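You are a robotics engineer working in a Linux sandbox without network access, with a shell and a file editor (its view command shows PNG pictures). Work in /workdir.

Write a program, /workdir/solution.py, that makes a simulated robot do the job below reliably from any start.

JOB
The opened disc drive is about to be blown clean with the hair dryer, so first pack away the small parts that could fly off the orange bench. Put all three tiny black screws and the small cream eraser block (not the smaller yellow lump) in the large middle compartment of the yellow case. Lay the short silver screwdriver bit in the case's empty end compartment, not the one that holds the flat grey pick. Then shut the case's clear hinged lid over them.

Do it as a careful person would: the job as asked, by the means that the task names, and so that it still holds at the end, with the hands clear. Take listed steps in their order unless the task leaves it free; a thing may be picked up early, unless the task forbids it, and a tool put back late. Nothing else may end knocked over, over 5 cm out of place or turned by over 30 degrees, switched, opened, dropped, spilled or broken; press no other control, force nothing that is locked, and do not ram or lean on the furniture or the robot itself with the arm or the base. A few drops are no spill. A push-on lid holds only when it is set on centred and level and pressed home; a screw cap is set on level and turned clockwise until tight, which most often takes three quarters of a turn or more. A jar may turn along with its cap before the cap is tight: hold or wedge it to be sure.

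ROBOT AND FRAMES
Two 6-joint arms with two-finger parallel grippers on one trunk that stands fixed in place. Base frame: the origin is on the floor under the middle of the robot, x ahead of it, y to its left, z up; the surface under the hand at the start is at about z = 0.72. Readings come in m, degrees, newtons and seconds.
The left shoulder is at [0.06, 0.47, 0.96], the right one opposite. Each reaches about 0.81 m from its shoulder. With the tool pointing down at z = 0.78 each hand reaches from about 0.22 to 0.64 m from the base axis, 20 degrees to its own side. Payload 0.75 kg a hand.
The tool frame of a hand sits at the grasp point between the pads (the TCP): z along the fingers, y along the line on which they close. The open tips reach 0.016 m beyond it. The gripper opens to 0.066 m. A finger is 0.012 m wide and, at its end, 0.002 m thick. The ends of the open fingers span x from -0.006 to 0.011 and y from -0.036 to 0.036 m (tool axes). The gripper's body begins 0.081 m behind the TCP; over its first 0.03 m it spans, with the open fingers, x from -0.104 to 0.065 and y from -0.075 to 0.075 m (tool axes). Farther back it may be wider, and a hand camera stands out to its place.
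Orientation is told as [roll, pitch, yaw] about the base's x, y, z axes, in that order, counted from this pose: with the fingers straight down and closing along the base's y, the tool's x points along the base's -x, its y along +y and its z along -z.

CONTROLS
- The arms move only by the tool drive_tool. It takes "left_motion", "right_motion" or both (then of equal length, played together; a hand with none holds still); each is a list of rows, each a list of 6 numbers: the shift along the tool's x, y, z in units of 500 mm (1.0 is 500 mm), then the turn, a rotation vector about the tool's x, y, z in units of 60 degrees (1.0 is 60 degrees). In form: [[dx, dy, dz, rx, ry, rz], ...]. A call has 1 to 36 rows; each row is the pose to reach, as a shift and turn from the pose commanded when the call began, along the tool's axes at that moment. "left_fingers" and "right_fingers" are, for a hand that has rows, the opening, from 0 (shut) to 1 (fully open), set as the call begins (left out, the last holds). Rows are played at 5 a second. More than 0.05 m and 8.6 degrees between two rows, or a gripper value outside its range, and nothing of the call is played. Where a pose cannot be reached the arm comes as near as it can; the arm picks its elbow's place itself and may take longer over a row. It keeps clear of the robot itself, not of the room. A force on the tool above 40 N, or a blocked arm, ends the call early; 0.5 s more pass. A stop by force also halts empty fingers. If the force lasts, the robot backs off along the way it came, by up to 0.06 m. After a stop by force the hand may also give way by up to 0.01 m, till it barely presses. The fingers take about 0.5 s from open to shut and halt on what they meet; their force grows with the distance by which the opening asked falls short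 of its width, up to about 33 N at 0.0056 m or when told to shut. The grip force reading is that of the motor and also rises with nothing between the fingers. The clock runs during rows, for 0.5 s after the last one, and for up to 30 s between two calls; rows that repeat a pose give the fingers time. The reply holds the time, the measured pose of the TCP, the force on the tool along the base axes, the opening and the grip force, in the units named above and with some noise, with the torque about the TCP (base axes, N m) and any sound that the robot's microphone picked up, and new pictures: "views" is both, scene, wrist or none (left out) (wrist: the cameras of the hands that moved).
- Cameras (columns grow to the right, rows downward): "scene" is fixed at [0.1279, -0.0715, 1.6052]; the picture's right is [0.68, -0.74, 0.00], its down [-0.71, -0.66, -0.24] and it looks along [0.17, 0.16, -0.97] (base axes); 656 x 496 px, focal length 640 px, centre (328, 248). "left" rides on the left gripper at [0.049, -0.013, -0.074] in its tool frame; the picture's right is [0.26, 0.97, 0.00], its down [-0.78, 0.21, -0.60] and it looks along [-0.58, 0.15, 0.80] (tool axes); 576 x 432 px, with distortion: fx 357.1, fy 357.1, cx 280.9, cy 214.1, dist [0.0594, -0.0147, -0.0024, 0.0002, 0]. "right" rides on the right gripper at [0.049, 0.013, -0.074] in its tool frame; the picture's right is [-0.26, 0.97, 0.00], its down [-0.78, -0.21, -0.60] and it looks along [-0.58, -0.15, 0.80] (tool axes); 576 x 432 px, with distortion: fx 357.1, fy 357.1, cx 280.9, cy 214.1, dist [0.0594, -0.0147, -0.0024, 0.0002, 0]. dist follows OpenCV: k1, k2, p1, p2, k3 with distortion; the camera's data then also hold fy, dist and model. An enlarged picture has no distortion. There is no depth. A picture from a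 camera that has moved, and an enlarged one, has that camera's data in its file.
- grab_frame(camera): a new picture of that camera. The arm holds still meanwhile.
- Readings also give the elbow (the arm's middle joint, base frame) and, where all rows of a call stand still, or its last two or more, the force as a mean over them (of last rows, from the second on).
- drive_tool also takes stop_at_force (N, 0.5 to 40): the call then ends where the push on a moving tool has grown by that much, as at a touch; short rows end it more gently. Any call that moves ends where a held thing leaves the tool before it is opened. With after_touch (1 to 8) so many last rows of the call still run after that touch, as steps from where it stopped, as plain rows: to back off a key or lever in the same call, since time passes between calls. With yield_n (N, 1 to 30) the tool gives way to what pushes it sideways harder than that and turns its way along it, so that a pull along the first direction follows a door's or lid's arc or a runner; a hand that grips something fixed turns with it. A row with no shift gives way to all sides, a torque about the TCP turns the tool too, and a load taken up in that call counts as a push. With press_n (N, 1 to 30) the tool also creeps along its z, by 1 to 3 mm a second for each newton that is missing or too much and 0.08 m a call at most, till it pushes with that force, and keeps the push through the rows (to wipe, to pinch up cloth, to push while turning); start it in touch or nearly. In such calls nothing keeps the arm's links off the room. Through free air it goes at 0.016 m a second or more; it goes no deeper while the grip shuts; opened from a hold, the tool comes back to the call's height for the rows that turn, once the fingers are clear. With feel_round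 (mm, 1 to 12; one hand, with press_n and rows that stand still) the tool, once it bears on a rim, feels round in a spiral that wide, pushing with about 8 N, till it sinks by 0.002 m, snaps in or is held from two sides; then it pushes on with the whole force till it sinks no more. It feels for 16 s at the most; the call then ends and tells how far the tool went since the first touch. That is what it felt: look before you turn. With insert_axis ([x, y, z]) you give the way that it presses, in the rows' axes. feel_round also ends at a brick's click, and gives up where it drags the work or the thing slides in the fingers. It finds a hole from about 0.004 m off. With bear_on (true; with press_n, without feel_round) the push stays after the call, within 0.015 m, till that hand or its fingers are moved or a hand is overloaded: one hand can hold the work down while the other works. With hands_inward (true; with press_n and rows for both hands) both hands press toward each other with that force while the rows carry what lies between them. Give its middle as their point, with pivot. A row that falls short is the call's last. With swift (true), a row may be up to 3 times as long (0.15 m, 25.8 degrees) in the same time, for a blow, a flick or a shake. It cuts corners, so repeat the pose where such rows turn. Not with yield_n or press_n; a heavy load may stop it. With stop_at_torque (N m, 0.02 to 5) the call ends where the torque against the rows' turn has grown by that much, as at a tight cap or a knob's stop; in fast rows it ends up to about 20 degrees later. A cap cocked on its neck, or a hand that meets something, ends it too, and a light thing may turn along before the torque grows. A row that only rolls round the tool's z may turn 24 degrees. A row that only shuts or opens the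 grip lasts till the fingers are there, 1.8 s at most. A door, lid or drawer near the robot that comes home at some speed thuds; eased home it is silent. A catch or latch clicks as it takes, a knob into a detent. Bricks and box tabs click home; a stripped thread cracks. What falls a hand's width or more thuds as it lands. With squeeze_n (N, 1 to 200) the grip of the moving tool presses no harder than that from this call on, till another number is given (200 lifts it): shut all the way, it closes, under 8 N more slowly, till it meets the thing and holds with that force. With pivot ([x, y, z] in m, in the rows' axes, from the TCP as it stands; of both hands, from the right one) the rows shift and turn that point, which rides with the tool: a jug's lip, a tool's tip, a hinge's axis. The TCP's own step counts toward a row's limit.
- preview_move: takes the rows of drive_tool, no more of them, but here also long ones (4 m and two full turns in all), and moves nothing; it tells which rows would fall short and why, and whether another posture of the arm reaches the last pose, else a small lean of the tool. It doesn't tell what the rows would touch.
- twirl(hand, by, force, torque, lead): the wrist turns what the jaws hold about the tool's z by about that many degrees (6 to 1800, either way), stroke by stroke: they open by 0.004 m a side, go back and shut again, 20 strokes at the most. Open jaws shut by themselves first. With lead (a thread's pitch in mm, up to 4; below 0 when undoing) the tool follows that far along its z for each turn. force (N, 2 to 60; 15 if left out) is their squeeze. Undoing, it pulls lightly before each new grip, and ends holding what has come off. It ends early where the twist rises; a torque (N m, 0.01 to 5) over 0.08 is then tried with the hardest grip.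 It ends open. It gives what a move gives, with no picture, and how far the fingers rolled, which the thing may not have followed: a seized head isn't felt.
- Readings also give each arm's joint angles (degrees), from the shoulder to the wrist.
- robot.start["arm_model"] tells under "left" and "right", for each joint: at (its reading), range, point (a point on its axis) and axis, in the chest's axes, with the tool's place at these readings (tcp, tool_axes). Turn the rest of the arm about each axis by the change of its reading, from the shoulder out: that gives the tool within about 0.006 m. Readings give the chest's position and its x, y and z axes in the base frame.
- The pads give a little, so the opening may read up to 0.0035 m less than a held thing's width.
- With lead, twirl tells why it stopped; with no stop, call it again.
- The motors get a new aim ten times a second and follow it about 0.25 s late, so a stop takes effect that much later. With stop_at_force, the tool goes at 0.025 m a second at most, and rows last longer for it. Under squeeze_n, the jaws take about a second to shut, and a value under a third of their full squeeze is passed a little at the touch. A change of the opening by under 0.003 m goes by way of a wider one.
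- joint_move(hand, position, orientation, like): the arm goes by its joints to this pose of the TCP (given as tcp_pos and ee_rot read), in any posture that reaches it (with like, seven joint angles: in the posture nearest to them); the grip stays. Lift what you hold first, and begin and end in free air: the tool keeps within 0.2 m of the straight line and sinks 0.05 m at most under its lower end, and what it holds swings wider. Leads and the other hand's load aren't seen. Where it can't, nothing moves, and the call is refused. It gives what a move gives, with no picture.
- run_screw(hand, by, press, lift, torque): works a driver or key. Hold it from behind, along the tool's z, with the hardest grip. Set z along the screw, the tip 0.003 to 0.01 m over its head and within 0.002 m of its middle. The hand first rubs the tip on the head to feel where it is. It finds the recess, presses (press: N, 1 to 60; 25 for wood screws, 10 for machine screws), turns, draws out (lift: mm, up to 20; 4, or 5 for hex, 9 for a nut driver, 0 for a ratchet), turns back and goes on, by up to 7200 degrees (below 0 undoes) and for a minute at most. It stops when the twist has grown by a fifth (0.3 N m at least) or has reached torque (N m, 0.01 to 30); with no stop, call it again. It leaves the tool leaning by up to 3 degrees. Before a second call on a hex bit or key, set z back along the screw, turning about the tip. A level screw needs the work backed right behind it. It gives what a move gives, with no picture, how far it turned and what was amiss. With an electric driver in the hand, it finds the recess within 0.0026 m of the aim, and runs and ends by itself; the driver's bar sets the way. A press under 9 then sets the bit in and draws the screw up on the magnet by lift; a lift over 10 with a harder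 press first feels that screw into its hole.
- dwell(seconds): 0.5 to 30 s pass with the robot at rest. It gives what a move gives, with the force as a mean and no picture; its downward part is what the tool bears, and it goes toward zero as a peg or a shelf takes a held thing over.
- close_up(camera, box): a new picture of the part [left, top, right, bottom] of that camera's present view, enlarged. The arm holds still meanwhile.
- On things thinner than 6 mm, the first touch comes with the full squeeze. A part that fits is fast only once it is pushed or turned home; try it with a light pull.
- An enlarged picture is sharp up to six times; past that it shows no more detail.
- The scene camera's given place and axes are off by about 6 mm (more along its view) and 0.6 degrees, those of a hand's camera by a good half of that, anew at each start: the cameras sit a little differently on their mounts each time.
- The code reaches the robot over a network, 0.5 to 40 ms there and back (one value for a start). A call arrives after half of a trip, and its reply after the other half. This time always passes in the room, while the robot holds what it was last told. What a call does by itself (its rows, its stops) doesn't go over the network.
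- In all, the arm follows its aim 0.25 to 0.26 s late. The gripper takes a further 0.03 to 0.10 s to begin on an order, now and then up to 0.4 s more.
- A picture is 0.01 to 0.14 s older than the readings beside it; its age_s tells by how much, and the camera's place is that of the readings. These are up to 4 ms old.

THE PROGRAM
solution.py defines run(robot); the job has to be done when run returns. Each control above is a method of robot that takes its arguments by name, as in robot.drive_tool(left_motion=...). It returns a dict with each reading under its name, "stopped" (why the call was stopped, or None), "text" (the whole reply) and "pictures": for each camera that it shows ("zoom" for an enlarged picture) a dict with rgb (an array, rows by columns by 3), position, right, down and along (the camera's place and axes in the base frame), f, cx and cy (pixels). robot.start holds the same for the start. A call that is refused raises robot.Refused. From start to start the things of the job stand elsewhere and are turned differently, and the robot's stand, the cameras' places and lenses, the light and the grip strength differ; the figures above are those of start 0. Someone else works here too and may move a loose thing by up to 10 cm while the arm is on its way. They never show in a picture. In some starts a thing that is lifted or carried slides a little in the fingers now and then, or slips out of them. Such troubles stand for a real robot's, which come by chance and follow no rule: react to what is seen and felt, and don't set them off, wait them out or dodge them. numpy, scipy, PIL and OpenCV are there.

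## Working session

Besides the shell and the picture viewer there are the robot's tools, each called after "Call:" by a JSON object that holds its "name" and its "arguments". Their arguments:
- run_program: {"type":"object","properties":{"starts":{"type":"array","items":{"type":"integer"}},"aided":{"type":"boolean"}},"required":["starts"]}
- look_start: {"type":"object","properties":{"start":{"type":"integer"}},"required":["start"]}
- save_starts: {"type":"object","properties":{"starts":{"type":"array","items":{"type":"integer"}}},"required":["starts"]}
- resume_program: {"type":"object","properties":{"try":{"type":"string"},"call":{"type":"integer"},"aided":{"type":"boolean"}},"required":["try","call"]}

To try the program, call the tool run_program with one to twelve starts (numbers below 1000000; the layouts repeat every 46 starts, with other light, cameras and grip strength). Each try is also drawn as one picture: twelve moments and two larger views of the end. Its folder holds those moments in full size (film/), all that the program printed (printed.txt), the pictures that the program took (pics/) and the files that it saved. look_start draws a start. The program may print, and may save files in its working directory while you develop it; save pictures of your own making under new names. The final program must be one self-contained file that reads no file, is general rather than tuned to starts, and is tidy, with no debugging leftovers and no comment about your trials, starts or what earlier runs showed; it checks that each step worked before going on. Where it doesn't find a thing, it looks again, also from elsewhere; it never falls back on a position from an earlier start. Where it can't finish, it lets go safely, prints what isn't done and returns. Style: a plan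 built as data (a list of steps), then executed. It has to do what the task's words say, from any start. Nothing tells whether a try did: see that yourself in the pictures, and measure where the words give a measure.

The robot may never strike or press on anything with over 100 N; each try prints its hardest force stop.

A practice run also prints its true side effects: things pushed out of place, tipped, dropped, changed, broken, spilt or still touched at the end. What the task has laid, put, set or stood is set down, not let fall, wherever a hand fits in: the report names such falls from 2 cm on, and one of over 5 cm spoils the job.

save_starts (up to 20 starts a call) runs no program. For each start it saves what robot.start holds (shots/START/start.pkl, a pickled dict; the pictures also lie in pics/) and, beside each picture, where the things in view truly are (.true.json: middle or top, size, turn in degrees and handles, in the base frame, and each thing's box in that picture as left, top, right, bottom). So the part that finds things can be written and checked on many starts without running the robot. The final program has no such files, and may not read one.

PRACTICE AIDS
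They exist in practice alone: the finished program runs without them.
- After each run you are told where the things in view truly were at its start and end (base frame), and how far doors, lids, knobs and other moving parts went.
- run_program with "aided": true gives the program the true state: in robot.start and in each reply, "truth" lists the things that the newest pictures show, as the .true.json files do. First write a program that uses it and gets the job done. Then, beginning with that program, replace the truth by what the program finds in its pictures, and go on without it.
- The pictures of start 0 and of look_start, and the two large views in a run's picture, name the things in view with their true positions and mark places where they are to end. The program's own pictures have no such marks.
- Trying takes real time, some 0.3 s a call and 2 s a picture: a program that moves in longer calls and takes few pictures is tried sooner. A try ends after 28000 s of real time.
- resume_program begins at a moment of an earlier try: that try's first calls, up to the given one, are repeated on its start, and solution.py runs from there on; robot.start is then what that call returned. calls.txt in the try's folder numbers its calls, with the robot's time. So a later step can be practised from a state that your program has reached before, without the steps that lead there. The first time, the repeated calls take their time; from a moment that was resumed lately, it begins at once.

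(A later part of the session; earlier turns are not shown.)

```bash
cd /workdir; cat parts/50_arm.py parts/60_grips.py
```

```text
# ---------------------------------------------------------------- the arms

UPPER_ARM = np.array([0.06, 0.0, 0.3])
FOREARM = 0.3
HAND_LENGTH = 0.2
MOVING_JOINTS = [0, 1, 3, 4, 5, 6]
DOWN = np.diag([-1.0, 1.0, -1.0])
FRICTION = np.array([0.13, 1.05, 0.25, 0.06, 0.05, 0.05]) * DEG
# Likely errors of the six joint readings, of the camera's mount and of the shoulder's place.
ERROR_SPREAD = np.r_[np.array([1.5, 0.5, 0.5, 3.5, 3.5, 3.5]) * DEG, np.array([3, 3, 6]) * MM, [0.35 * DEG] * 3,
                     np.array([12, 12, 0.3]) * MM]


def forward(joints):
    """Poses of the tool about the shoulder."""
    waist, shoulder, elbow, roll, bend, spin = np.moveaxis(joints, -1, 0)
    upper = turn(2, waist) @ turn(1, shoulder)
    fore = upper @ turn(1, elbow)
    hand = fore @ turn(2, roll) @ turn(1, bend) @ turn(2, spin)
    return pose(upper @ UPPER_ARM + fore[..., 2] * FOREARM + hand[..., 2] * HAND_LENGTH, hand)


def inverse(frames):
    """Joint angles for poses about the shoulder; NaN where they lie too far off."""
    wrist = frames[..., :3, 3] - frames[..., :3, 2] * HAND_LENGTH
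    length, slant = norm(UPPER_ARM), np.arctan2(UPPER_ARM[0], UPPER_ARM[2])
    cosine = (norm(wrist) ** 2 - length ** 2 - FOREARM ** 2) / (2 * length * FOREARM)
    fold = np.arccos(np.where(np.abs(cosine) <= 1, cosine, np.nan))
    waist = np.arctan2(wrist[..., 1], wrist[..., 0])
    shoulder = (np.arctan2(norm(wrist[..., :2]), wrist[..., 2]) - slant
                - np.arctan2(FOREARM * np.sin(fold), length + FOREARM * np.cos(fold)))
    hand = turn(1, -shoulder - fold - slant) @ turn(2, -waist) @ frames[..., :3, :3]
    return np.stack([waist, shoulder, fold + slant, np.arctan2(hand[..., 1, 2], hand[..., 0, 2]),
                     np.arccos(np.clip(hand[..., 2, 2], -1, 1)), np.arctan2(hand[..., 2, 1], -hand[..., 2, 0])], -1)


def row_between(start, frames):
    """Rows of drive_tool that lead from one pose to others."""
    change = invert(start) @ frames
    return np.c_[change[:, :3, 3] / 0.5, Rotation.from_matrix(change[:, :3, :3]).as_rotvec() / (60 * DEG)]


def lag(joints, ways):
    """How far the joints trail their aims when they turn these ways; the shoulder's lag grows with the reach."""
    frame, lags = forward(joints), ways * FRICTION
    reach = norm(frame[:2, 3] - frame[:2, 2] * HAND_LENGTH)
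    lags[1] += (1.3 * lags[1] - 3.2 * DEG) * (reach - 0.43)
    return lags


class Link:
    """The robot, its latest readings and the number of clicks that it has heard."""

    def __init__(self, robot):
        self.robot, self.readings, self.clicks = robot, robot.start, 0

    def call(self, control, **arguments):
        try:
            reply = getattr(self.robot, control)(**arguments)
        except self.robot.Refused as refusal:
            raise Trouble(f"{control} was refused: {refusal}") from refusal
        if "left_tcp_pos" in reply:
            self.readings = reply
        self.clicks += "click" in str(reply.get("heard"))
        return reply

    def picture(self, camera, box=None):
        if box is None:
            return self.call("grab_frame", camera=camera)["pictures"][camera]
        return self.call("close_up", camera=camera, box=box)["pictures"]["zoom"]


class Arm:
    """One arm, with the errors of its readings and the lag of its joints taken out."""

    def __init__(self, link, side):
        self.link, self.side = link, side
        start = link.robot.start
        model = start["arm_model"][side]
        self.shoulder = np.array(model["point"][1]) + start["chest position"]
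        self.limits = np.array(model["range"])[MOVING_JOINTS].T * DEG + [[4 * DEG], [-3 * DEG]]
        self.limits[0, [2, 4]] = 28 * DEG, 15 * DEG
        self.lens = start["pictures"][side]
        self.mount = invert(self.read_pose()) @ camera_of(self.lens)
        self.errors = np.zeros(len(ERROR_SPREAD))
        self.aim, self.gap = self.joints(), self.read("finger_gap")
        self.lead, self.ways = np.zeros(6), np.zeros(6)

    def read(self, name):
        return self.link.readings[f"{self.side}_{name}"]

    def read_pose(self):
        rotation = Rotation.from_euler("xyz", self.read("ee_rot"), degrees=True).as_matrix()
        return pose(self.read("tcp_pos"), rotation @ DOWN)

    def joints(self):
        return inverse(shifted(self.read_pose(), -self.shoulder))

    def tool_at(self, joints, errors=None):
        errors = self.errors if errors is None else errors
        return shifted(forward(joints + errors[:6]), self.shoulder + errors[12:])

    def camera_at(self, joints, errors):
        return self.tool_at(joints, errors) @ self.mount @ nudge(errors[6:12])

    def tool(self):
        return self.tool_at(self.joints())

    def tip(self):
        return tip_of(self.tool())

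    def joints_for(self, frames):
        return wrap(inverse(shifted(frames, -self.shoulder - self.errors[12:])) - self.errors[:6])

    def slack(self, frames):
        """How far each pose keeps the joints from their limits; below zero where it is out of reach."""
        joints = self.joints_for(frames)
        return np.nan_to_num(np.minimum(joints - self.limits[0], self.limits[1] - joints).min(axis=-1), nan=-1.0)

    def look(self, points):
        """A close picture of the points, and the joint angles at which it was taken."""
        whole = View(self.lens, self.camera_at(self.joints(), self.errors))
        picture = self.link.picture(self.side, zoom_box(whole, points))
        joints = inverse(shifted(camera_of(picture) @ invert(self.mount), -self.shoulder))
        view = View(picture, self.camera_at(joints, self.errors))
        view.hide_fingers(self.tool_at(joints), self.read("finger_gap"))
        return view, joints

    def path(self, stations, pace):
        """Poses that take the fingertips in straight lines through the stations, one pace apart."""
        frames, previous = [], self.tool()
        for station in stations:
            first, last = self.joints_for(previous), self.joints_for(station)
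            ends = tip_of(previous), tip_of(station)
            count = int(max(norm(ends[1] - ends[0]) / pace, np.abs(last - first).max() / (6 * DEG))) + 2
            rotations = self.tool_at(np.linspace(first, last, count))[:, :3, :3]
            frames.append(pose_for_tip(np.linspace(*ends, count), rotations)[1:])
            previous = station
        return np.concatenate(frames)

    def drive(self, aims, gap=None, **options):
        """Send joint aims as rows, cutting steps that are too long for one row."""
        aims = np.vstack([self.aim, aims])
        steps = row_between(forward(aims[:-1]), forward(aims[1:]))
        cuts = np.maximum(norm(steps[:, :3]) / 0.09, norm(steps[:, 3:]) / 0.135).astype(int) + 2
        aims = np.vstack([np.linspace(a, b, count)[1:] for a, b, count in zip(aims, aims[1:], cuts)])
        if gap is not None:
            self.gap = gap
            options[f"{self.side}_fingers"] = float(np.clip(gap / FULL_GAP, 0, 1))
        for chunk in np.array_split(aims, -(-len(aims) // 36)):
            options[f"{self.side}_motion"] = row_between(forward(self.aim), forward(chunk)).tolist()
            reply = self.link.call("drive_tool", **options)
            self.aim = chunk[-1]
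            if reply["stopped"] or "out of reach" in reply["text"]:
                self.aim, self.lead, self.ways = self.joints(), np.zeros(6), np.zeros(6)
                raise Trouble(f"the {self.side} arm stopped: {reply['stopped'] or 'out of reach'}")

    def follow(self, path, gap=None, learning=0.4):
        """Move through joint positions, with each aim ahead by the lag that its joint will have."""
        previous, aims = self.joints(), []
        for joints in path:
            ways = np.where(np.abs(joints - previous) > FRICTION / 5, np.sign(joints - previous), self.ways)
            if ways[1] != self.ways[1]:
                aims.append(previous + self.lead + lag(previous, ways))
            aims.append(joints + self.lead + lag(joints, ways))
            self.ways, previous = ways, np.where((joints - previous) * ways > 0, joints, previous)
        self.drive(aims + aims[-1:] * min(len(aims), 3), gap)
        self.lead += learning * np.clip(path[-1] - self.joints(), -1.5 * DEG, 1.5 * DEG)

    def move(self, stations, pace=35 * MM, tolerance=6 * MM, gap=None):
        """Move through free air and correct what is missing at the end; the tolerance may differ by axis."""
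        path = self.path(stations, pace)
        if self.slack(path).min() < -3.5 * DEG:
            raise Trouble(f"the {self.side} arm cannot reach there")
        self.follow(self.joints_for(path), gap)
        for leeway in np.array([0, 0, 0, 0.2, 0.5, 1, 2, 4]) * MM:
            if norm((tip_of(path[-1]) - self.tip()) / (tolerance + leeway)) < 1:
                return
            self.follow(self.joints_for(path[-1:]))
        raise Trouble(f"the {self.side} arm does not get to its place")

    def glide(self, stations, pace):
        """Move slowly where the hand may touch something, without making up for what holds it back."""
        path = self.path(stations, pace)
        if self.slack(path).min() < -3.5 * DEG:
            raise Trouble(f"the {self.side} arm cannot reach there")
        self.follow(self.joints_for(path), learning=0)

    def feel_down(self, frame, depth, firmness=3.5 * MM):
        """Go down from a pose in small steps until the fingertips stay behind by that much."""
        for sink in np.arange(0, depth + MM, 3 * MM):
            self.glide([shifted(frame, -UP * sink)], 20 * MM)
            if self.tip()[2] > tip_of(frame)[2] - sink + firmness:
                break

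    def set_fingers(self, gap, rows, pressing=False, **options):
        """Open or shut the fingers; unless the hand is to keep pressing, the joints rest within their friction."""
        aim = self.aim
        if not pressing:
            self.ways = np.zeros(6)
            aim = self.joints() + self.lead + lag(self.joints(), self.ways)
        self.drive([aim] * rows, gap, **options)

    def nip(self, pressing):
        """Close lightly on a thin thing, which would take the full squeeze if the fingers were told to shut on it.

        Where they stop depends on how far they come, so several runs are tried until they feel the thing.
        """
        for gap in np.array([0, 12, 6, 17, 9, 13.5, 7.5, 18.5, 10.5]) * MM:
            if gap:
                self.set_fingers(gap, 2, pressing=True)
            self.set_fingers(LEAST_GAP, 3, pressing or gap > 0, squeeze_n=200)
            if self.read("finger_force") > 1.2:
                return
            if self.read("finger_gap") < LEAST_GAP:
                break
        raise Trouble(f"the {self.side} fingers feel nothing between them")

    def let_go(self):
        """Open by the least step that the fingers take directly, without swinging wider first."""
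        if self.gap <= LEAST_GAP:
            self.set_fingers(self.read("finger_gap") + 5 * MM, 4)

    def holds_something(self):
        return self.gap <= LEAST_GAP and self.read("finger_gap") > 0.5 * MM and self.read("finger_force") > 0.5


@dataclass(eq=False)
class Shot:
    """A view of the case from a hand, the joint angles for it, and the pieces of the rim with their rays."""
    view: View
    joints: np.ndarray
    seen: tuple

    def misses(self, arm, case, errors):
        return rim_misses(arm.camera_at(self.joints, errors), case, *self.seen)


def fit_errors(arm, case, shots, scale):
    arm.errors = robust_fit(lambda errors: np.concatenate([shot.misses(arm, case, errors) for shot in shots]),
                            arm.errors, ERROR_SPREAD, scale)


def refine_errors(arm, case, shots):
    """Trace the rim anew and fit again; returns how many shots bear the result out."""
    for gate, scale in ((2.5 * MM, 1.0), (1.5 * MM, 0.7)):
        for shot in shots:
            shot.view.camera = arm.camera_at(shot.joints, arm.errors)
            shot.seen = trace_rim(shot.view, case, gate)
        fit_errors(arm, case, shots, scale)
    return sum(np.sum(np.abs(shot.misses(arm, case, arm.errors)) < 1) > 25 for shot in shots)


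# ---------------------------------------------------------------- choosing poses and routes

TRAVEL_HEIGHT = 135 * MM
CARRY_HEIGHT = 32 * MM
HOVER = 40 * MM
GRASP_ROOM = 11 * MM
RELEASE_ROOM = 3.5 * MM
# A standing screw is taken by its shank, this far over the bench: pinched at the rim of its flat head, it shoots off.
SHANK_HOLD = 2.8 * MM


@dataclass(eq=False)
class Grip:
    """A way to hold a part: the angle from its length to the fingers' width, and the hand's lean.

    The surface is how much higher than expected the fingers have felt the bench.
    """
    arm: Arm
    part: Part
    across: float
    pitch: float
    roll: float
    surface: float = 0.0

    @property
    def width(self):
        crosswise = self.part.kind is ERASER and abs(np.cos(np.ravel(self.across)[0])) < 0.7
        return self.part.kind.length if crosswise else self.part.kind.width

    @property
    def rotation(self):
        return hand_rotation(self.part.yaw + self.across, self.pitch, self.roll)

    @property
    def height(self):
        """How far over the part's underside the fingers take it."""
        least = resting_height(self.rotation, self.width + GRASP_ROOM)
        over_head = SHANK_HOLD + 1.6 * MM * np.abs(np.sin(self.pitch))
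        return np.maximum(least + 0.4 * MM, over_head) if self.part.upright else least

    def touching(self):
        """The pose in which the open fingers stand on the bench on both sides of the part."""
        return pose_round(self.part.centre, self.rotation, resting_height(self.rotation, self.width + GRASP_ROOM))

    def holding(self):
        return pose_round(self.part.centre, self.rotation, self.height + self.surface)


def hand_rotation(yaw, pitch, roll):
    return turn(2, yaw) @ turn(0, roll) @ turn(1, pitch) @ DOWN


def leanings(yaws):
    """Yaw, pitch and roll of all hand orientations to try, and how awkward each is."""
    yaw, pitch, roll = (values.ravel() for values in
                        np.meshgrid(yaws, np.arange(-50, 41, 5) * DEG, np.arange(-20, 21, 5) * DEG))
    return yaw, pitch, roll, ((pitch - 3 * DEG) / (22 * DEG)) ** 2 + (roll / (9 * DEG)) ** 2


def backed_off(frames, distance):
    return shifted(frames, -frames[..., :3, 2] * np.asarray(distance)[..., None])


def raised(frames, height, along_tool=False):
    """The poses with the fingertips at least at that height over the bench."""
    rise = np.maximum(BENCH_Z + height - tip_of(frames)[..., 2], 0)
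    return backed_off(frames, rise / -frames[..., 2, 2]) if along_tool else shifted(frames, UP * rise[..., None])


def bite_offset(rotation):
    """Where along the fingers' ends a part is taken: toward their lower corner."""
    return -5 * MM * rotation[..., 2, 0]


def resting_height(rotation, gap):
    """How far that place lies over the lowest corner of the fingers."""
    return ((5.5 * MM - np.abs(bite_offset(rotation))) * np.abs(rotation[..., 2, 0])
            + (gap / 2 + MM) * np.abs(rotation[..., 2, 1]))


def pose_round(centre, rotation, height):
    """Poses with the fingers round a part, at a height over its underside."""
    bite = centre + np.multiply.outer(height - PART_HEIGHT / 2, UP)
    return pose_for_tip(bite - rotation[..., 0] * bite_offset(rotation)[..., None], rotation)


def pose_costs(arm, room, stations, gap, costs, wanted):
    """Costs of pose sequences with tight reach and tight room added; infinite where they fail or come too dear."""
    slack = arm.slack(stations).min(axis=0)
    elbow, spin = arm.joints_for(stations[0])[:, [2, 5]].T
    costs = costs + (45 * DEG / (elbow - 10 * DEG)) ** 2 + (spin / (160 * DEG)) ** 4
    costs = np.where(slack > 0, costs + 2 * np.maximum(1 - slack / (7 * DEG), 0) ** 2, np.inf)
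    total = np.full(len(costs), np.inf)
    for batch in np.array_split(np.argsort(costs), len(costs) // 60 + 1):
        if not costs[batch[0]] < total.min() + 1:
            break
        free = room.clearance(stations[:, batch], gap).min(axis=0)
        tightness = 4 * np.maximum(1 - free / wanted, 0) ** 2 + 20 * (free < 0)
        total[batch] = np.where(free > -wanted / 2, costs[batch] + tightness, np.inf)
    return total


def plan_releases(grip, room, spot):
    """Poses that lay a held part on a spot of the case's floor, best first, and their costs."""
    kind = grip.part.kind
    target = room.case @ pose([spot[0] * MM, spot[1] * MM, FLOOR + PART_HEIGHT / 2], turn(2, spot[2] * DEG))
    turns = np.arange(0, 360, 15 if kind is SCREW else 180) * DEG
    yaw, pitch, roll, costs = leanings(yaw_of(target) + grip.across + turns)
    tilt = np.hypot(pitch - grip.pitch, roll - grip.roll)
    costs = costs + (tilt / ((40 if kind is SCREW else 15) * DEG)) ** 2
    drops = np.arange(2, 14, 1.5)[:, None] * MM
    frames = pose_round(target[:3, 3], hand_rotation(yaw, pitch, roll), grip.height + drops).reshape(-1, 4, 4)
    costs = np.where(drops > np.sin(tilt) * kind.length / 2 + MM, costs + drops / (3 * MM), np.inf).ravel()
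    stations = np.array([frames, raised(frames, CARRY_HEIGHT), raised(frames, TRAVEL_HEIGHT)])
    costs = pose_costs(grip.arm, room, stations, grip.width + RELEASE_ROOM, costs, 2 * MM)
    order = np.argsort(costs)[:np.isfinite(costs).sum()]
    return frames[order], costs[order]


def plan_grip(arms, room, part, spot, tried):
    """The best grip with which one arm can both take the part and lay it on the spot."""
    options = []
    for arm, first in itertools.product(arms, (0, np.pi / 2) if part.kind is ERASER else (0,)):
        *angles, costs = leanings(first + np.arange(0, 360, 15 if part.kind is SCREW else 180) * DEG)
        grips = Grip(arm, part, *angles)
        frames = grips.touching()
        # Leaning toward its camera, the hand sees the part at a flat angle.
        costs = costs + (np.minimum(grips.pitch + 10 * DEG, 0) / (14 * DEG)) ** 2
        if part.kind is SCREW and not part.upright:
            costs = 2 * costs + 8 * np.sin(grips.across) ** 2
        for frame in tried:
            costs = costs + 3 * (frames[:, :3, 0] @ frame[:3, 0] > 0.7)
        stations = np.array([frames, backed_off(frames, 0.4 * HOVER), raised(frames, TRAVEL_HEIGHT, True)])
        costs = pose_costs(arm, room, stations, grips.width + GRASP_ROOM, costs, 5 * MM)
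        costs += first / 3 + 4 * norm(part.centre - arm.shoulder)
        for k in np.argsort(costs)[:1 if part.kind is SCREW else 8]:
            if np.isfinite(costs[k]):
                grip = Grip(arm, part, *(angle[k] for angle in angles))
                options += [(costs[k] + cost, grip) for cost in plan_releases(grip, room, spot)[1][:1]]
    if not options:
        raise Trouble(f"no arm can take the {part.kind.name} where it lies")
    return min(options, key=lambda option: option[0])[1]


def behind_lid(case, angle, rotations, distance):
    """Poses of the shut hand at a distance from the back of the lid, with the fingertips near its free edge."""
    lid, contact = lid_frame(case, angle), np.array([0, 62 * MM, 2 * MM + distance])
    points = (hand_points(0) - TIP) @ np.swapaxes(lid[:3, :3].T @ rotations, -1, -2)
    over_lid = (points[..., 1] + contact[1] < LID_BLOCK[1, 1]) & (np.abs(points[..., 0]) < LID_BLOCK[1, 0])
    overlap = np.where(over_lid, -points[..., 2], 0).max(axis=-1)
    return pose_for_tip(carry(lid, contact) + overlap[:, None] * lid[:3, 2], rotations)


def plan_lid_push(arms, room):
    """The arm that swings the lid shut most easily, and its poses from behind the lid down to the rim."""
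    yaw, pitch, roll, costs = leanings(yaw_of(room.case) + np.arange(0, 360, 15) * DEG)
    rotations = hand_rotation(yaw, pitch, roll)
    arcs = np.array([behind_lid(room.case, room.lid_angle, rotations, 16 * MM)]
                    + [behind_lid(room.case, angle, rotations, 0) for angle in np.linspace(room.lid_angle, 0, 12)])
    approach, pressed = np.array([arcs[0], raised(arcs[0], TRAVEL_HEIGHT)]), shifted(arcs[-1:], -UP * 15 * MM)
    costs = np.array([pose_costs(arm, room, approach, 0, np.where(
        arm.slack(np.vstack([arcs, pressed])).min(axis=0) > DEG, costs, np.inf), 6 * MM) for arm in arms])
    if not np.isfinite(costs.min()):
        raise Trouble("no arm can get behind the lid")
    side, best = np.unravel_index(costs.argmin(), costs.shape)
    return arms[side], arcs[:, best]


def choose_route(arm, room, routes, gap):
    """The first of the routes with ample room, or else the roomiest one; None if all are blocked."""
    best_spare, best = -np.inf, None
    for route in routes:
        if arm.slack(np.array(route)).min() < -3 * DEG:
            continue
        frames = arm.path(route, 8 * MM)
        if arm.slack(frames).min() < -3 * DEG:
            continue
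        tips = tip_of(frames)
        from_start = norm(tips - arm.tip())
        free = room.clearance(frames, gap)
        spare = (free - np.minimum(np.minimum(from_start, norm(tips - tips[-1])) / 4, 9 * MM)).min()
        if spare >= 0:
            return route
        if spare > best_spare and (free[from_start > 20 * MM] > -MM).all():
            best_spare, best = spare, route
    return best


def leaned_into_reach(arm, frame):
    """The pose, with the fingers pointing as far outward as the arm needs to get their tips there."""
    tip = tip_of(frame)
    axis = unit(np.cross(tip - arm.shoulder, UP))
    leans = Rotation.from_rotvec(np.arange(0, 31, 3)[:, None] * DEG * axis).as_matrix()
    frames = pose_for_tip(tip, leans @ frame[:3, :3])
    return frames[np.argmax(arm.slack(frames) > 2 * DEG)]


def high_routes(arm, goal):
    """Ways for an empty hand over everything on the bench: straight ones, then ones that follow the joints."""
    firsts, lasts = ([raised(frame, TRAVEL_HEIGHT, along) for along in (False, True)] for frame in (arm.tool(), goal))
    firsts.append(leaned_into_reach(arm, firsts[0]))
    for straight, first, last in itertools.product((True, False), firsts, lasts):
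        between = np.linspace(arm.joints_for(first), arm.joints_for(last), 2 if straight else 4)[1:-1]
        yield [first, *raised(arm.tool_at(between), TRAVEL_HEIGHT), last, goal]


def low_routes(arm, case, goal):
    """Ways close over the bench and round the lid, so that a part that slips cannot fall far.

    Those that come in straight from the case's front go first, as they cross no other compartment.
    """
    detours = [[]]
    for x, front, back in itertools.product((-160, -110, 100), (55, 10), (-120, -180)):
        corners = [(0, back), (x, back), (x, front)]
        detours += [corners[k:] for k in range(3) if corners[k:] not in detours]
    first, last = arm.joints(), arm.joints_for(goal)
    for entry in ([(carry(invert(case), tip_of(goal))[0] / MM, 55)], []):
        lines = [np.array([arm.tip(), *(carry(case, [x * MM, y * MM, CARRY_HEIGHT]) for x, y in detour + entry),
                           tip_of(goal)]) for detour in detours]
        for line in sorted(lines, key=lambda points: norm(np.diff(points, axis=0)).sum()):
            covered = np.cumsum(norm(np.diff(line[:-1], axis=0)))[:, None]
            turned = arm.tool_at(first + covered / covered[-1:] * (last - first))
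            yield [leaned_into_reach(arm, frame) for frame in pose_for_tip(line[1:-1], turned[:, :3, :3])] + [goal]


def viewpoints(arm, target):
    """Poses from which the hand camera sees a point between the open fingers, and the ways toward the camera."""
    yaw, pitch, roll, _ = leanings(np.arange(0, 360, 15) * DEG)
    rotations = hand_rotation(yaw, pitch, roll)
    toward = -rotations @ arm.mount[:3, 2]
    to_tip = rotations @ (TIP - arm.mount[:3, 3])
    distance = (BENCH_Z + TRAVEL_HEIGHT - target[2] - to_tip[:, 2]) / np.maximum(toward[:, 2], 0.1)
    frames = pose_for_tip(target + toward * distance[:, None] + to_tip, rotations)
    usable = ((toward[:, 2] > 0.68) & (arm.slack(frames) > 14 * DEG) & (np.hypot(pitch, roll) < 33 * DEG)
              & (tip_of(frames)[:, 0] > TRUNK_BLOCK[1, 0] + 60 * MM)
              & (np.abs(backed_off(frames, HAND_LENGTH)[:, 1, 3]) < 0.38))
    return frames[usable], toward[usable]


def spread_out(features, first, count):
    """Indices of rows that lie far from each other."""
    chosen = [first]
    while len(chosen) < count:
        chosen.append(int(np.min([norm(features - features[k]) for k in chosen], axis=0).argmax()))
    return chosen
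```

```bash
cd /workdir; cat parts/70_job.py
```

```text
# ---------------------------------------------------------------- the job

WORK_MIDDLE, WORK_HALF = (0.45, 0.0), (0.27, 0.46)
SEARCH_RADIUS = 0.4
MOST_MISSES = 3
SQUEEZE = 16


class Job:
    def __init__(self, robot):
        self.link = Link(robot)
        self.arms = {side: Arm(self.link, side) for side in ("left", "right")}
        self.scene_fix = None
        self.room = None
        self.parts = []
        self.missed = []
        self.tried = []
        self.taken, self.laid = Counter(), Counter()

    # ---- moving about

    def travel(self, arm, goal, gap, tolerance=6 * MM):
        """Take the empty hand to a pose; the fingers are set once they are well above the bench."""
        routes = list(high_routes(arm, goal))
        route = choose_route(arm, self.room, routes, min(gap, arm.gap)) if self.room else routes[0]
        if route is None:
            raise Trouble(f"the {arm.side} hand has no free way")
        if norm(tip_of(route[0]) - arm.tip()) > 12 * MM:
            arm.move(route[:1], 20 * MM, 12 * MM)
        if norm(tip_of(route[-2]) - tip_of(goal)) > MM:
            arm.move(route[1:-1], gap=gap)
            arm.move([goal], 20 * MM, tolerance)
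        else:
            arm.move(route[1:-1], tolerance=tolerance, gap=gap)

    def park(self, but=None):
        for arm in self.arms.values():
            home = pose([0.28, 0.4 * np.sign(arm.shoulder[1]), 0.98], DOWN)
            if arm is not but and norm(arm.tip() - tip_of(home)) > 40 * MM:
                self.travel(arm, home, FULL_GAP, 20 * MM)

    def carry_over(self, arm, goals, width):
        """Carry a held part to above the first of the poses to which a way is free; returns that pose."""
        for goal in goals:
            route = choose_route(arm, self.room, low_routes(arm, self.room.case, raised(goal, CARRY_HEIGHT)), width)
            if route:
                for station in route:
                    arm.move([station], 20 * MM, 5 * MM)
                return goal
        raise Trouble(f"the {arm.side} hand has no free way with its load")

    # ---- looking

    def scene_view(self, box=None):
        picture = self.link.picture("scene", box)
        return View(picture, (np.eye(4) if self.scene_fix is None else self.scene_fix) @ camera_of(picture))

    def locate_case(self, whole):
        """The case and a close view of it; the first time, the camera's place is corrected to make it lie level."""
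        guess = spot_case(whole)
        if guess is None:
            raise Trouble("the yellow case is not in view")
        close = self.scene_view(zoom_box(whole, square_round(guess[:3, 3], 85 * MM)))
        first = self.scene_fix is None
        spread = np.r_[20 * MM, 20 * MM, np.array([20 * MM, 0.6 * DEG, 0.6 * DEG]) * (1 if first else 0.01), 5 * DEG]
        fits = [fit_case(close, guess @ pose(rotation=turn(2, angle)), spread, 10 * MM, np.arange(-4, 5, 2) * DEG)
                for angle in (0, np.pi)]
        found, pieces = max(fits, key=lambda fit: inside_match(close, fit[0]))
        if len(pieces) < 40:
            raise Trouble("the rim of the case does not show")
        case = on_bench(found[:2, 3], yaw_of(found))
        if first:
            self.scene_fix = case @ invert(found)
            whole.camera, close.camera = self.scene_fix @ whole.camera, self.scene_fix @ close.camera
        return case, close

    def bench_views(self, whole, case):
        """Enlarged views that cover the bench round the case."""
        size = np.array(whole.rgb.shape[1::-1])
        count = int(whole.pixel_size(case[:3, 3]) / (0.65 * MM)) + 1
        points = carry(on_bench(WORK_MIDDLE), plane_grid(*WORK_HALF, 20 * MM, 0)).reshape(-1, 3)
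        tiles = np.unique(whole.project(points[norm(points - case[:3, 3]) < SEARCH_RADIUS]) * count // size, axis=0)
        boxes = [np.r_[np.maximum(tile * size / count - 4, 0), np.minimum((tile + 1) * size / count + 4, size)]
                 for tile in tiles if 0 <= tile.min() and tile.max() < count]
        return [self.scene_view([int(edge) for edge in box]) for box in boxes]

    def survey(self):
        """Map the bench with both arms out of the way."""
        self.park()
        whole = self.scene_view()
        case, close = self.locate_case(whole)
        lid_view = self.scene_view(zoom_box(whole, lid_corners(case, *np.arange(0, 181, 30) * DEG)))
        patch = Patch(self.bench_views(whole, case), on_bench(WORK_MIDDLE), *WORK_HALF, 0.5 * MM)
        self.room = Room(case, measure_lid(lid_view, case), patch, whole)
        self.parts = parts_beside(patch, whole, case, self.room.lid_angle) + parts_inside(close, case)

    def shoot_case(self, arm, posture):
        """A shot of the case from the viewpoint that comes nearest to a posture of the arm."""
        case = self.room.case
        frames, _ = viewpoints(arm, case[:3, 3])
        frame = frames[norm(arm.joints_for(frames) - posture).argmin()] if len(frames) else arm.tool_at(posture)
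        self.travel(arm, frame, FULL_GAP, 15 * MM)
        view, joints = arm.look(square_round(case[:3, 3], 85 * MM))
        found, pieces = fit_case(view, case, np.r_[[30 * MM] * 3, [6 * DEG] * 3], 55 * MM,
                                 np.arange(-14, 15, 2) * DEG, np.arange(0.91, 1.1, 0.03))
        if len(pieces) <= 25:
            raise Trouble("the rim of the case does not show")
        return Shot(view, joints, trace_rim(view, found, MM))

    def calibrate(self, side):
        """Find the errors of an arm's readings from six views of the case's rim; three more are in reserve."""
        arm, case, shots = self.arms[side], self.room.case, []
        self.park(but=arm)
        arm.errors = np.zeros_like(arm.errors)
        postures = arm.joints_for(viewpoints(arm, case[:3, 3])[0])
        if len(postures) < 9:
            raise Trouble(f"the {side} camera cannot get near the case")
        postures = postures[spread_out(postures * [2, 2, 1, 2, 2, 1], int(np.abs(postures[:, 5]).argmin()), 9)]
        for posture in [*sorted(postures[:6], key=lambda joints: -joints[5]), *postures[6:]]:
            with suppress(Trouble):
                shots.append(self.shoot_case(arm, posture))
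                fit_errors(arm, case, shots, 2.0)
            if len(shots) == 6:
                break
        if len(shots) < 5 or refine_errors(arm, case, shots) < 5:
            raise Trouble(f"the {side} camera's views of the case do not agree")
        self.park()
        if norm(self.locate_case(self.scene_view())[0][:3, 3] - case[:3, 3]) > 3 * MM:
            raise Trouble("the case has moved meanwhile")

    def look_from_hand(self, arm, frame, target):
        """Add what a hand camera sees round a point to the known parts."""
        self.park(but=arm)
        self.travel(arm, frame, FULL_GAP, 15 * MM)
        view, _ = arm.look(square_round(target, 90 * MM))
        patch = Patch([view], on_bench(target), 0.12, 0.12, 0.3 * MM)
        found = parts_beside(patch, view, self.room.case, self.room.lid_angle)
        if norm(target - self.room.case[:3, 3]) < MM:
            found += parts_inside(view, self.room.case)
        self.parts += [part for part in found if not any(map(part.matches, self.parts))]

    def lookouts(self, target, count):
        """Arms and poses for looks at a point, the first from straight above."""
        options = [(arm, frame, toward) for arm in self.arms.values() for frame, toward in zip(*viewpoints(arm, target))
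                   if toward[2] > 0.8]
        ways = np.array([toward for _, _, toward in options])
        for k in spread_out(ways, int(ways[:, 2].argmax()), count) if options else ():
            yield *options[k][:2], target

    def search(self, enough, widely):
        """Look into the case with the hands, and then over the bench round it, until enough has been seen."""
        middle = self.room.case[:3, 3]
        targets = carry(on_bench(WORK_MIDDLE), plane_grid(0.15, 0.3, 0.15, 0)).reshape(-1, 3) if widely else ()
        targets = sorted((target for target in targets if not self.room.is_built_up(target)),
                         key=lambda target: norm(target - middle))
        for lookout in itertools.chain(self.lookouts(middle, 3), *(self.lookouts(target, 1) for target in targets)):
            if enough():
                return
            with suppress(Trouble):
                self.look_from_hand(*lookout)

    def find_again(self, arm, part):
        """The part as the hand camera sees it from close by."""
        half = part.kind.length / 2 + 25 * MM
        view, _ = arm.look(square_round(part.centre, half))
        patch = Patch([view], on_bench(part.centre), half + 10 * MM, half + 10 * MM, 0.2 * MM, part.in_case)
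        for other in sorted(patch.parts(), key=lambda other: norm(other.centre - part.centre)):
            if other.kind is part.kind and norm(other.centre - part.centre) < (5 * MM if part.in_case else 14 * MM):
                if part.kind is SCREW:
                    other, likeness = fit_screw(view, replace(other, yaw=part.yaw))
                else:
                    likeness = np.cos(4 * wrap(other.yaw - part.yaw, np.pi)) * (np.cos(other.yaw - part.yaw) ** 2 > 0.5)
                if likeness > 0.65:
                    return replace(other, yaw=part.yaw + wrap(other.yaw - part.yaw, np.pi))
        raise Trouble(f"the {part.kind.name} is not where it was seen")

    def sight_case(self, arm):
        """The case as the hand camera sees it from close by."""
        view, _ = arm.look(carry(self.room.case, CASE_CORNERS))
        inside = Patch([view], shifted(self.room.case, UP * (RIM - PART_HEIGHT / 2)), 62 * MM, 34 * MM, MM)
        bench_showing = np.sum((inside.morph(inside.tint, cv2.MORPH_OPEN, 6 * MM) > 0.26) & inside.clear)
        view.clear[:] = 1
        spread = np.r_[2 * MM, 2 * MM, 0.5 * MM, 0.2 * DEG, 0.2 * DEG, 1.5 * DEG]
        found, pieces = refine_case(view, self.room.case, spread, trace_rim(view, self.room.case, 4 * MM))
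        if len(pieces) < 8 or bench_showing > 250:
            raise Trouble("the case is not where it was seen")
        return found

    # ---- handling a part

    def approach(self, part, spot):
        """Bring an open hand over a part; the grip is chosen anew if it lies otherwise than it seemed from afar."""
        self.room.take_out(part)
        for _ in range(3):
            grip = plan_grip(self.arms.values(), self.room, part, spot, self.tried)
            self.tried.append(grip.touching())
            self.park(but=grip.arm)
            self.travel(grip.arm, backed_off(grip.touching(), HOVER), grip.width + GRASP_ROOM, 3.5 * MM)
            part = self.find_again(grip.arm, part)
            if part.upright == grip.part.upright and abs(part.yaw - grip.part.yaw) < 15 * DEG:
                return replace(grip, part=part)
            self.tried.pop()
        raise Trouble(f"the views of the {part.kind.name} do not agree")

    def straddle(self, grip):
        """Feel for the surface on both sides of the part and bring the open fingers to the height of the grip."""
        arm, touching = grip.arm, grip.touching()
        arm.move([backed_off(touching, 13 * MM)], 6 * MM, 2.5 * MM)
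        arm.move([shifted(touching, UP * 4.5 * MM)], 3 * MM, np.array([1.5, 1.5, 2.5]) * MM)
        arm.feel_down(touching, 6 * MM, 2.5 * MM)
        grip.surface = arm.tip()[2] - tip_of(touching)[2]
        if grip.surface > 6.5 * MM:
            raise Trouble(f"the fingers do not get down beside the {grip.part.kind.name}")
        if grip.part.upright:
            arm.move([grip.holding()], 3 * MM, np.array([1.3, 1.3, 1.0]) * MM)

    def check_hold(self, grip):
        if not grip.arm.holds_something() or not -4.5 * MM < grip.arm.read("finger_gap") - grip.width < 3 * MM:
            raise Trouble(f"the {grip.part.kind.name} is not properly in the fingers")

    def lift(self, grip):
        arm, part = grip.arm, grip.part
        if part.kind is SCREW:
            arm.nip(pressing=not part.upright)
        else:
            arm.set_fingers(0, 6, pressing=True, squeeze_n=SQUEEZE)
        self.taken[part.kind] += 1
        arm.move([raised(grip.holding(), CARRY_HEIGHT, True)], 6 * MM, 5 * MM)
        self.check_hold(grip)

    def lay(self, grip, spot):
        arm = grip.arm
        release = self.carry_over(arm, plan_releases(grip, self.room, spot)[0][:12], grip.width)
        release = self.sight_case(arm) @ invert(self.room.case) @ shifted(release, UP * max(grip.surface, 0))
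        arm.move([raised(release, RIM + 5 * MM + grip.height)], 5 * MM, np.array([1.2, 1.2, 2.5]) * MM)
        self.check_hold(grip)
        arm.glide([release], 3 * MM)
        tip, goal = arm.tip(), tip_of(release)
        if norm((tip - goal)[:2]) > 6 * MM or tip[2] > max(goal[2], BENCH_Z + RIM) + 3 * MM:
            raise Trouble(f"the {grip.part.kind.name} does not go into its compartment")
        arm.let_go()
        self.laid[grip.part.kind] += 1
        arm.glide([raised(release, CARRY_HEIGHT)], 4 * MM)

    def put_back(self, grip):
        """Set down what the fingers hold, if possible where it came from."""
        arm, grasp = grip.arm, grip.holding()
        with suppress(Trouble):
            if norm(arm.tip() - tip_of(grasp)) > 50 * MM:
                arm.move([raised(arm.tool(), CARRY_HEIGHT)], 6 * MM)
                self.carry_over(arm, [raised(grasp, CARRY_HEIGHT, True)], arm.read("finger_gap"))
            arm.move([backed_off(grasp, 8 * MM)], 6 * MM)
        with suppress(Trouble):
            arm.feel_down(arm.tool(), arm.tip()[2] - BENCH_Z)

    def transfer(self, part, spot):
        try:
            grip = self.approach(part, spot)
        except Trouble:
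            self.missed.append(part)
            raise
        self.straddle(grip)
        try:
            self.lift(grip)
            self.lay(grip, spot)
        except Trouble:
            if grip.arm.holds_something():
                self.put_back(grip)
            grip.arm.let_go()
            raise

    # ---- the steps

    def loose(self, kind):
        """Parts that are still to be packed, the surest first, without those that the hands keep missing."""
        misses = {part: sum(map(part.matches, self.missed)) for part in self.parts}
        parts = [part for part in self.parts if part.kind is kind and not part.packed and misses[part] < MOST_MISSES]
        return sorted(parts, key=lambda part: part.doubt + 0.3 * misses[part])

    def packed(self, kind):
        return [part for part in self.parts if part.kind is kind and part.packed]

    def free_spot(self, kind):
        """The spot that is farthest from the packed parts of its kind: parts that touch cannot be counted."""
        places = [carry(invert(self.room.case), part.centre)[:2] / MM for part in self.packed(kind)]
        return max(kind.spots, key=lambda spot: min((norm(place - spot[:2]) for place in places), default=0))

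    def show_in_case(self, kind, number):
        return min(len(self.packed(kind)), self.taken[kind]) >= number

    def are_gone(self, kind, number):
        return len(self.loose(kind)) <= len(kind.spots) - number

    def are_packed(self, kind, number):
        """A part that has been laid in the case may be hidden by a rib or a wall; it counts if it is nowhere else."""
        return self.show_in_case(kind, number) or (self.laid[kind] >= number and self.are_gone(kind, number))

    def dismiss_look_alikes(self, kind):
        """With all parts of a kind in the case, whatever else looks like one is something different."""
        if self.show_in_case(kind, len(kind.spots)):
            self.missed += MOST_MISSES * self.loose(kind)

    def pack(self, kind, number):
        self.dismiss_look_alikes(kind)
        self.search(lambda: self.loose(kind) or self.show_in_case(kind, number), widely=True)
        if self.loose(kind) and not (self.show_in_case(kind, number) and self.are_gone(kind, number)):
            self.transfer(self.loose(kind)[0], self.free_spot(kind))
            self.survey()
            self.search(lambda: self.show_in_case(kind, number), widely=False)
        if not self.are_packed(kind, number):
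            raise Trouble(f"the {kind.name} is not in its compartment")
        self.tried = []
        self.dismiss_look_alikes(kind)

    def check_contents(self, kind):
        number = len(kind.spots)
        self.search(lambda: self.show_in_case(kind, number), widely=True)
        if not self.are_packed(kind, number):
            self.pack(kind, number)

    def shut_lid(self):
        arm, arc = plan_lid_push(list(self.arms.values()), self.room)
        self.park(but=arm)
        self.travel(arm, arc[0], 0, 3 * MM)
        clicks, self.room.lid_angle = self.link.clicks, 0.0
        arm.glide(arc[1:], 5 * MM)
        for firmness in (4 * MM, 10 * MM):
            if self.link.clicks == clicks:
                arm.feel_down(arc[-1], 15 * MM, firmness)
        caught = self.link.clicks > clicks or arm.tip()[2] < tip_of(arc[-1])[2] + 4 * MM
        arm.glide([raised(arc[-1], 45 * MM)], 5 * MM)
        self.survey()
        if not caught or self.room.lid_angle > 12 * DEG:
            raise Trouble("the lid has not caught")


@dataclass(frozen=True)
class Step:
    what: str
    action: Callable
    arguments: tuple = ()
    tries: int = 3


PLAN = [
    Step("map the bench", Job.survey),
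    Step("calibrate the left arm", Job.calibrate, ("left",)),
    Step("calibrate the right arm", Job.calibrate, ("right",)),
    Step("put the first screw in the middle compartment", Job.pack, (SCREW, 1), tries=15),
    Step("put the second screw in the middle compartment", Job.pack, (SCREW, 2), tries=15),
    Step("put the third screw in the middle compartment", Job.pack, (SCREW, 3), tries=15),
    Step("put the eraser in the middle compartment", Job.pack, (ERASER, 1), tries=10),
    Step("lay the bit in the empty end compartment", Job.pack, (BIT, 1), tries=10),
    Step("check that the screws are still in the case", Job.check_contents, (SCREW,), tries=15),
    Step("check that the eraser is still in the case", Job.check_contents, (ERASER,), tries=8),
    Step("check that the bit is still in the case", Job.check_contents, (BIT,), tries=8),
    Step("shut the lid", Job.shut_lid),
    Step("take the hands clear", Job.park),
]


def carry_out(job, step):
    """Whether the step worked; after each failure the arms withdraw and the bench is mapped anew."""
    for _ in range(step.tries):
        try:
            step.action(job, *step.arguments)
            return True
        except Trouble as trouble:
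            print(f"Could not {step.what} at this attempt: {trouble}.")
        with suppress(Trouble):
            job.survey()
    return False


def run(robot):
    job = Job(robot)
    for number, step in enumerate(PLAN):
        if not carry_out(job, step):
            print("Not done: " + "; ".join(left.what for left in PLAN[number:]) + ".")
            return
    print("The screws, the eraser and the bit are packed and the lid is shut.")
```

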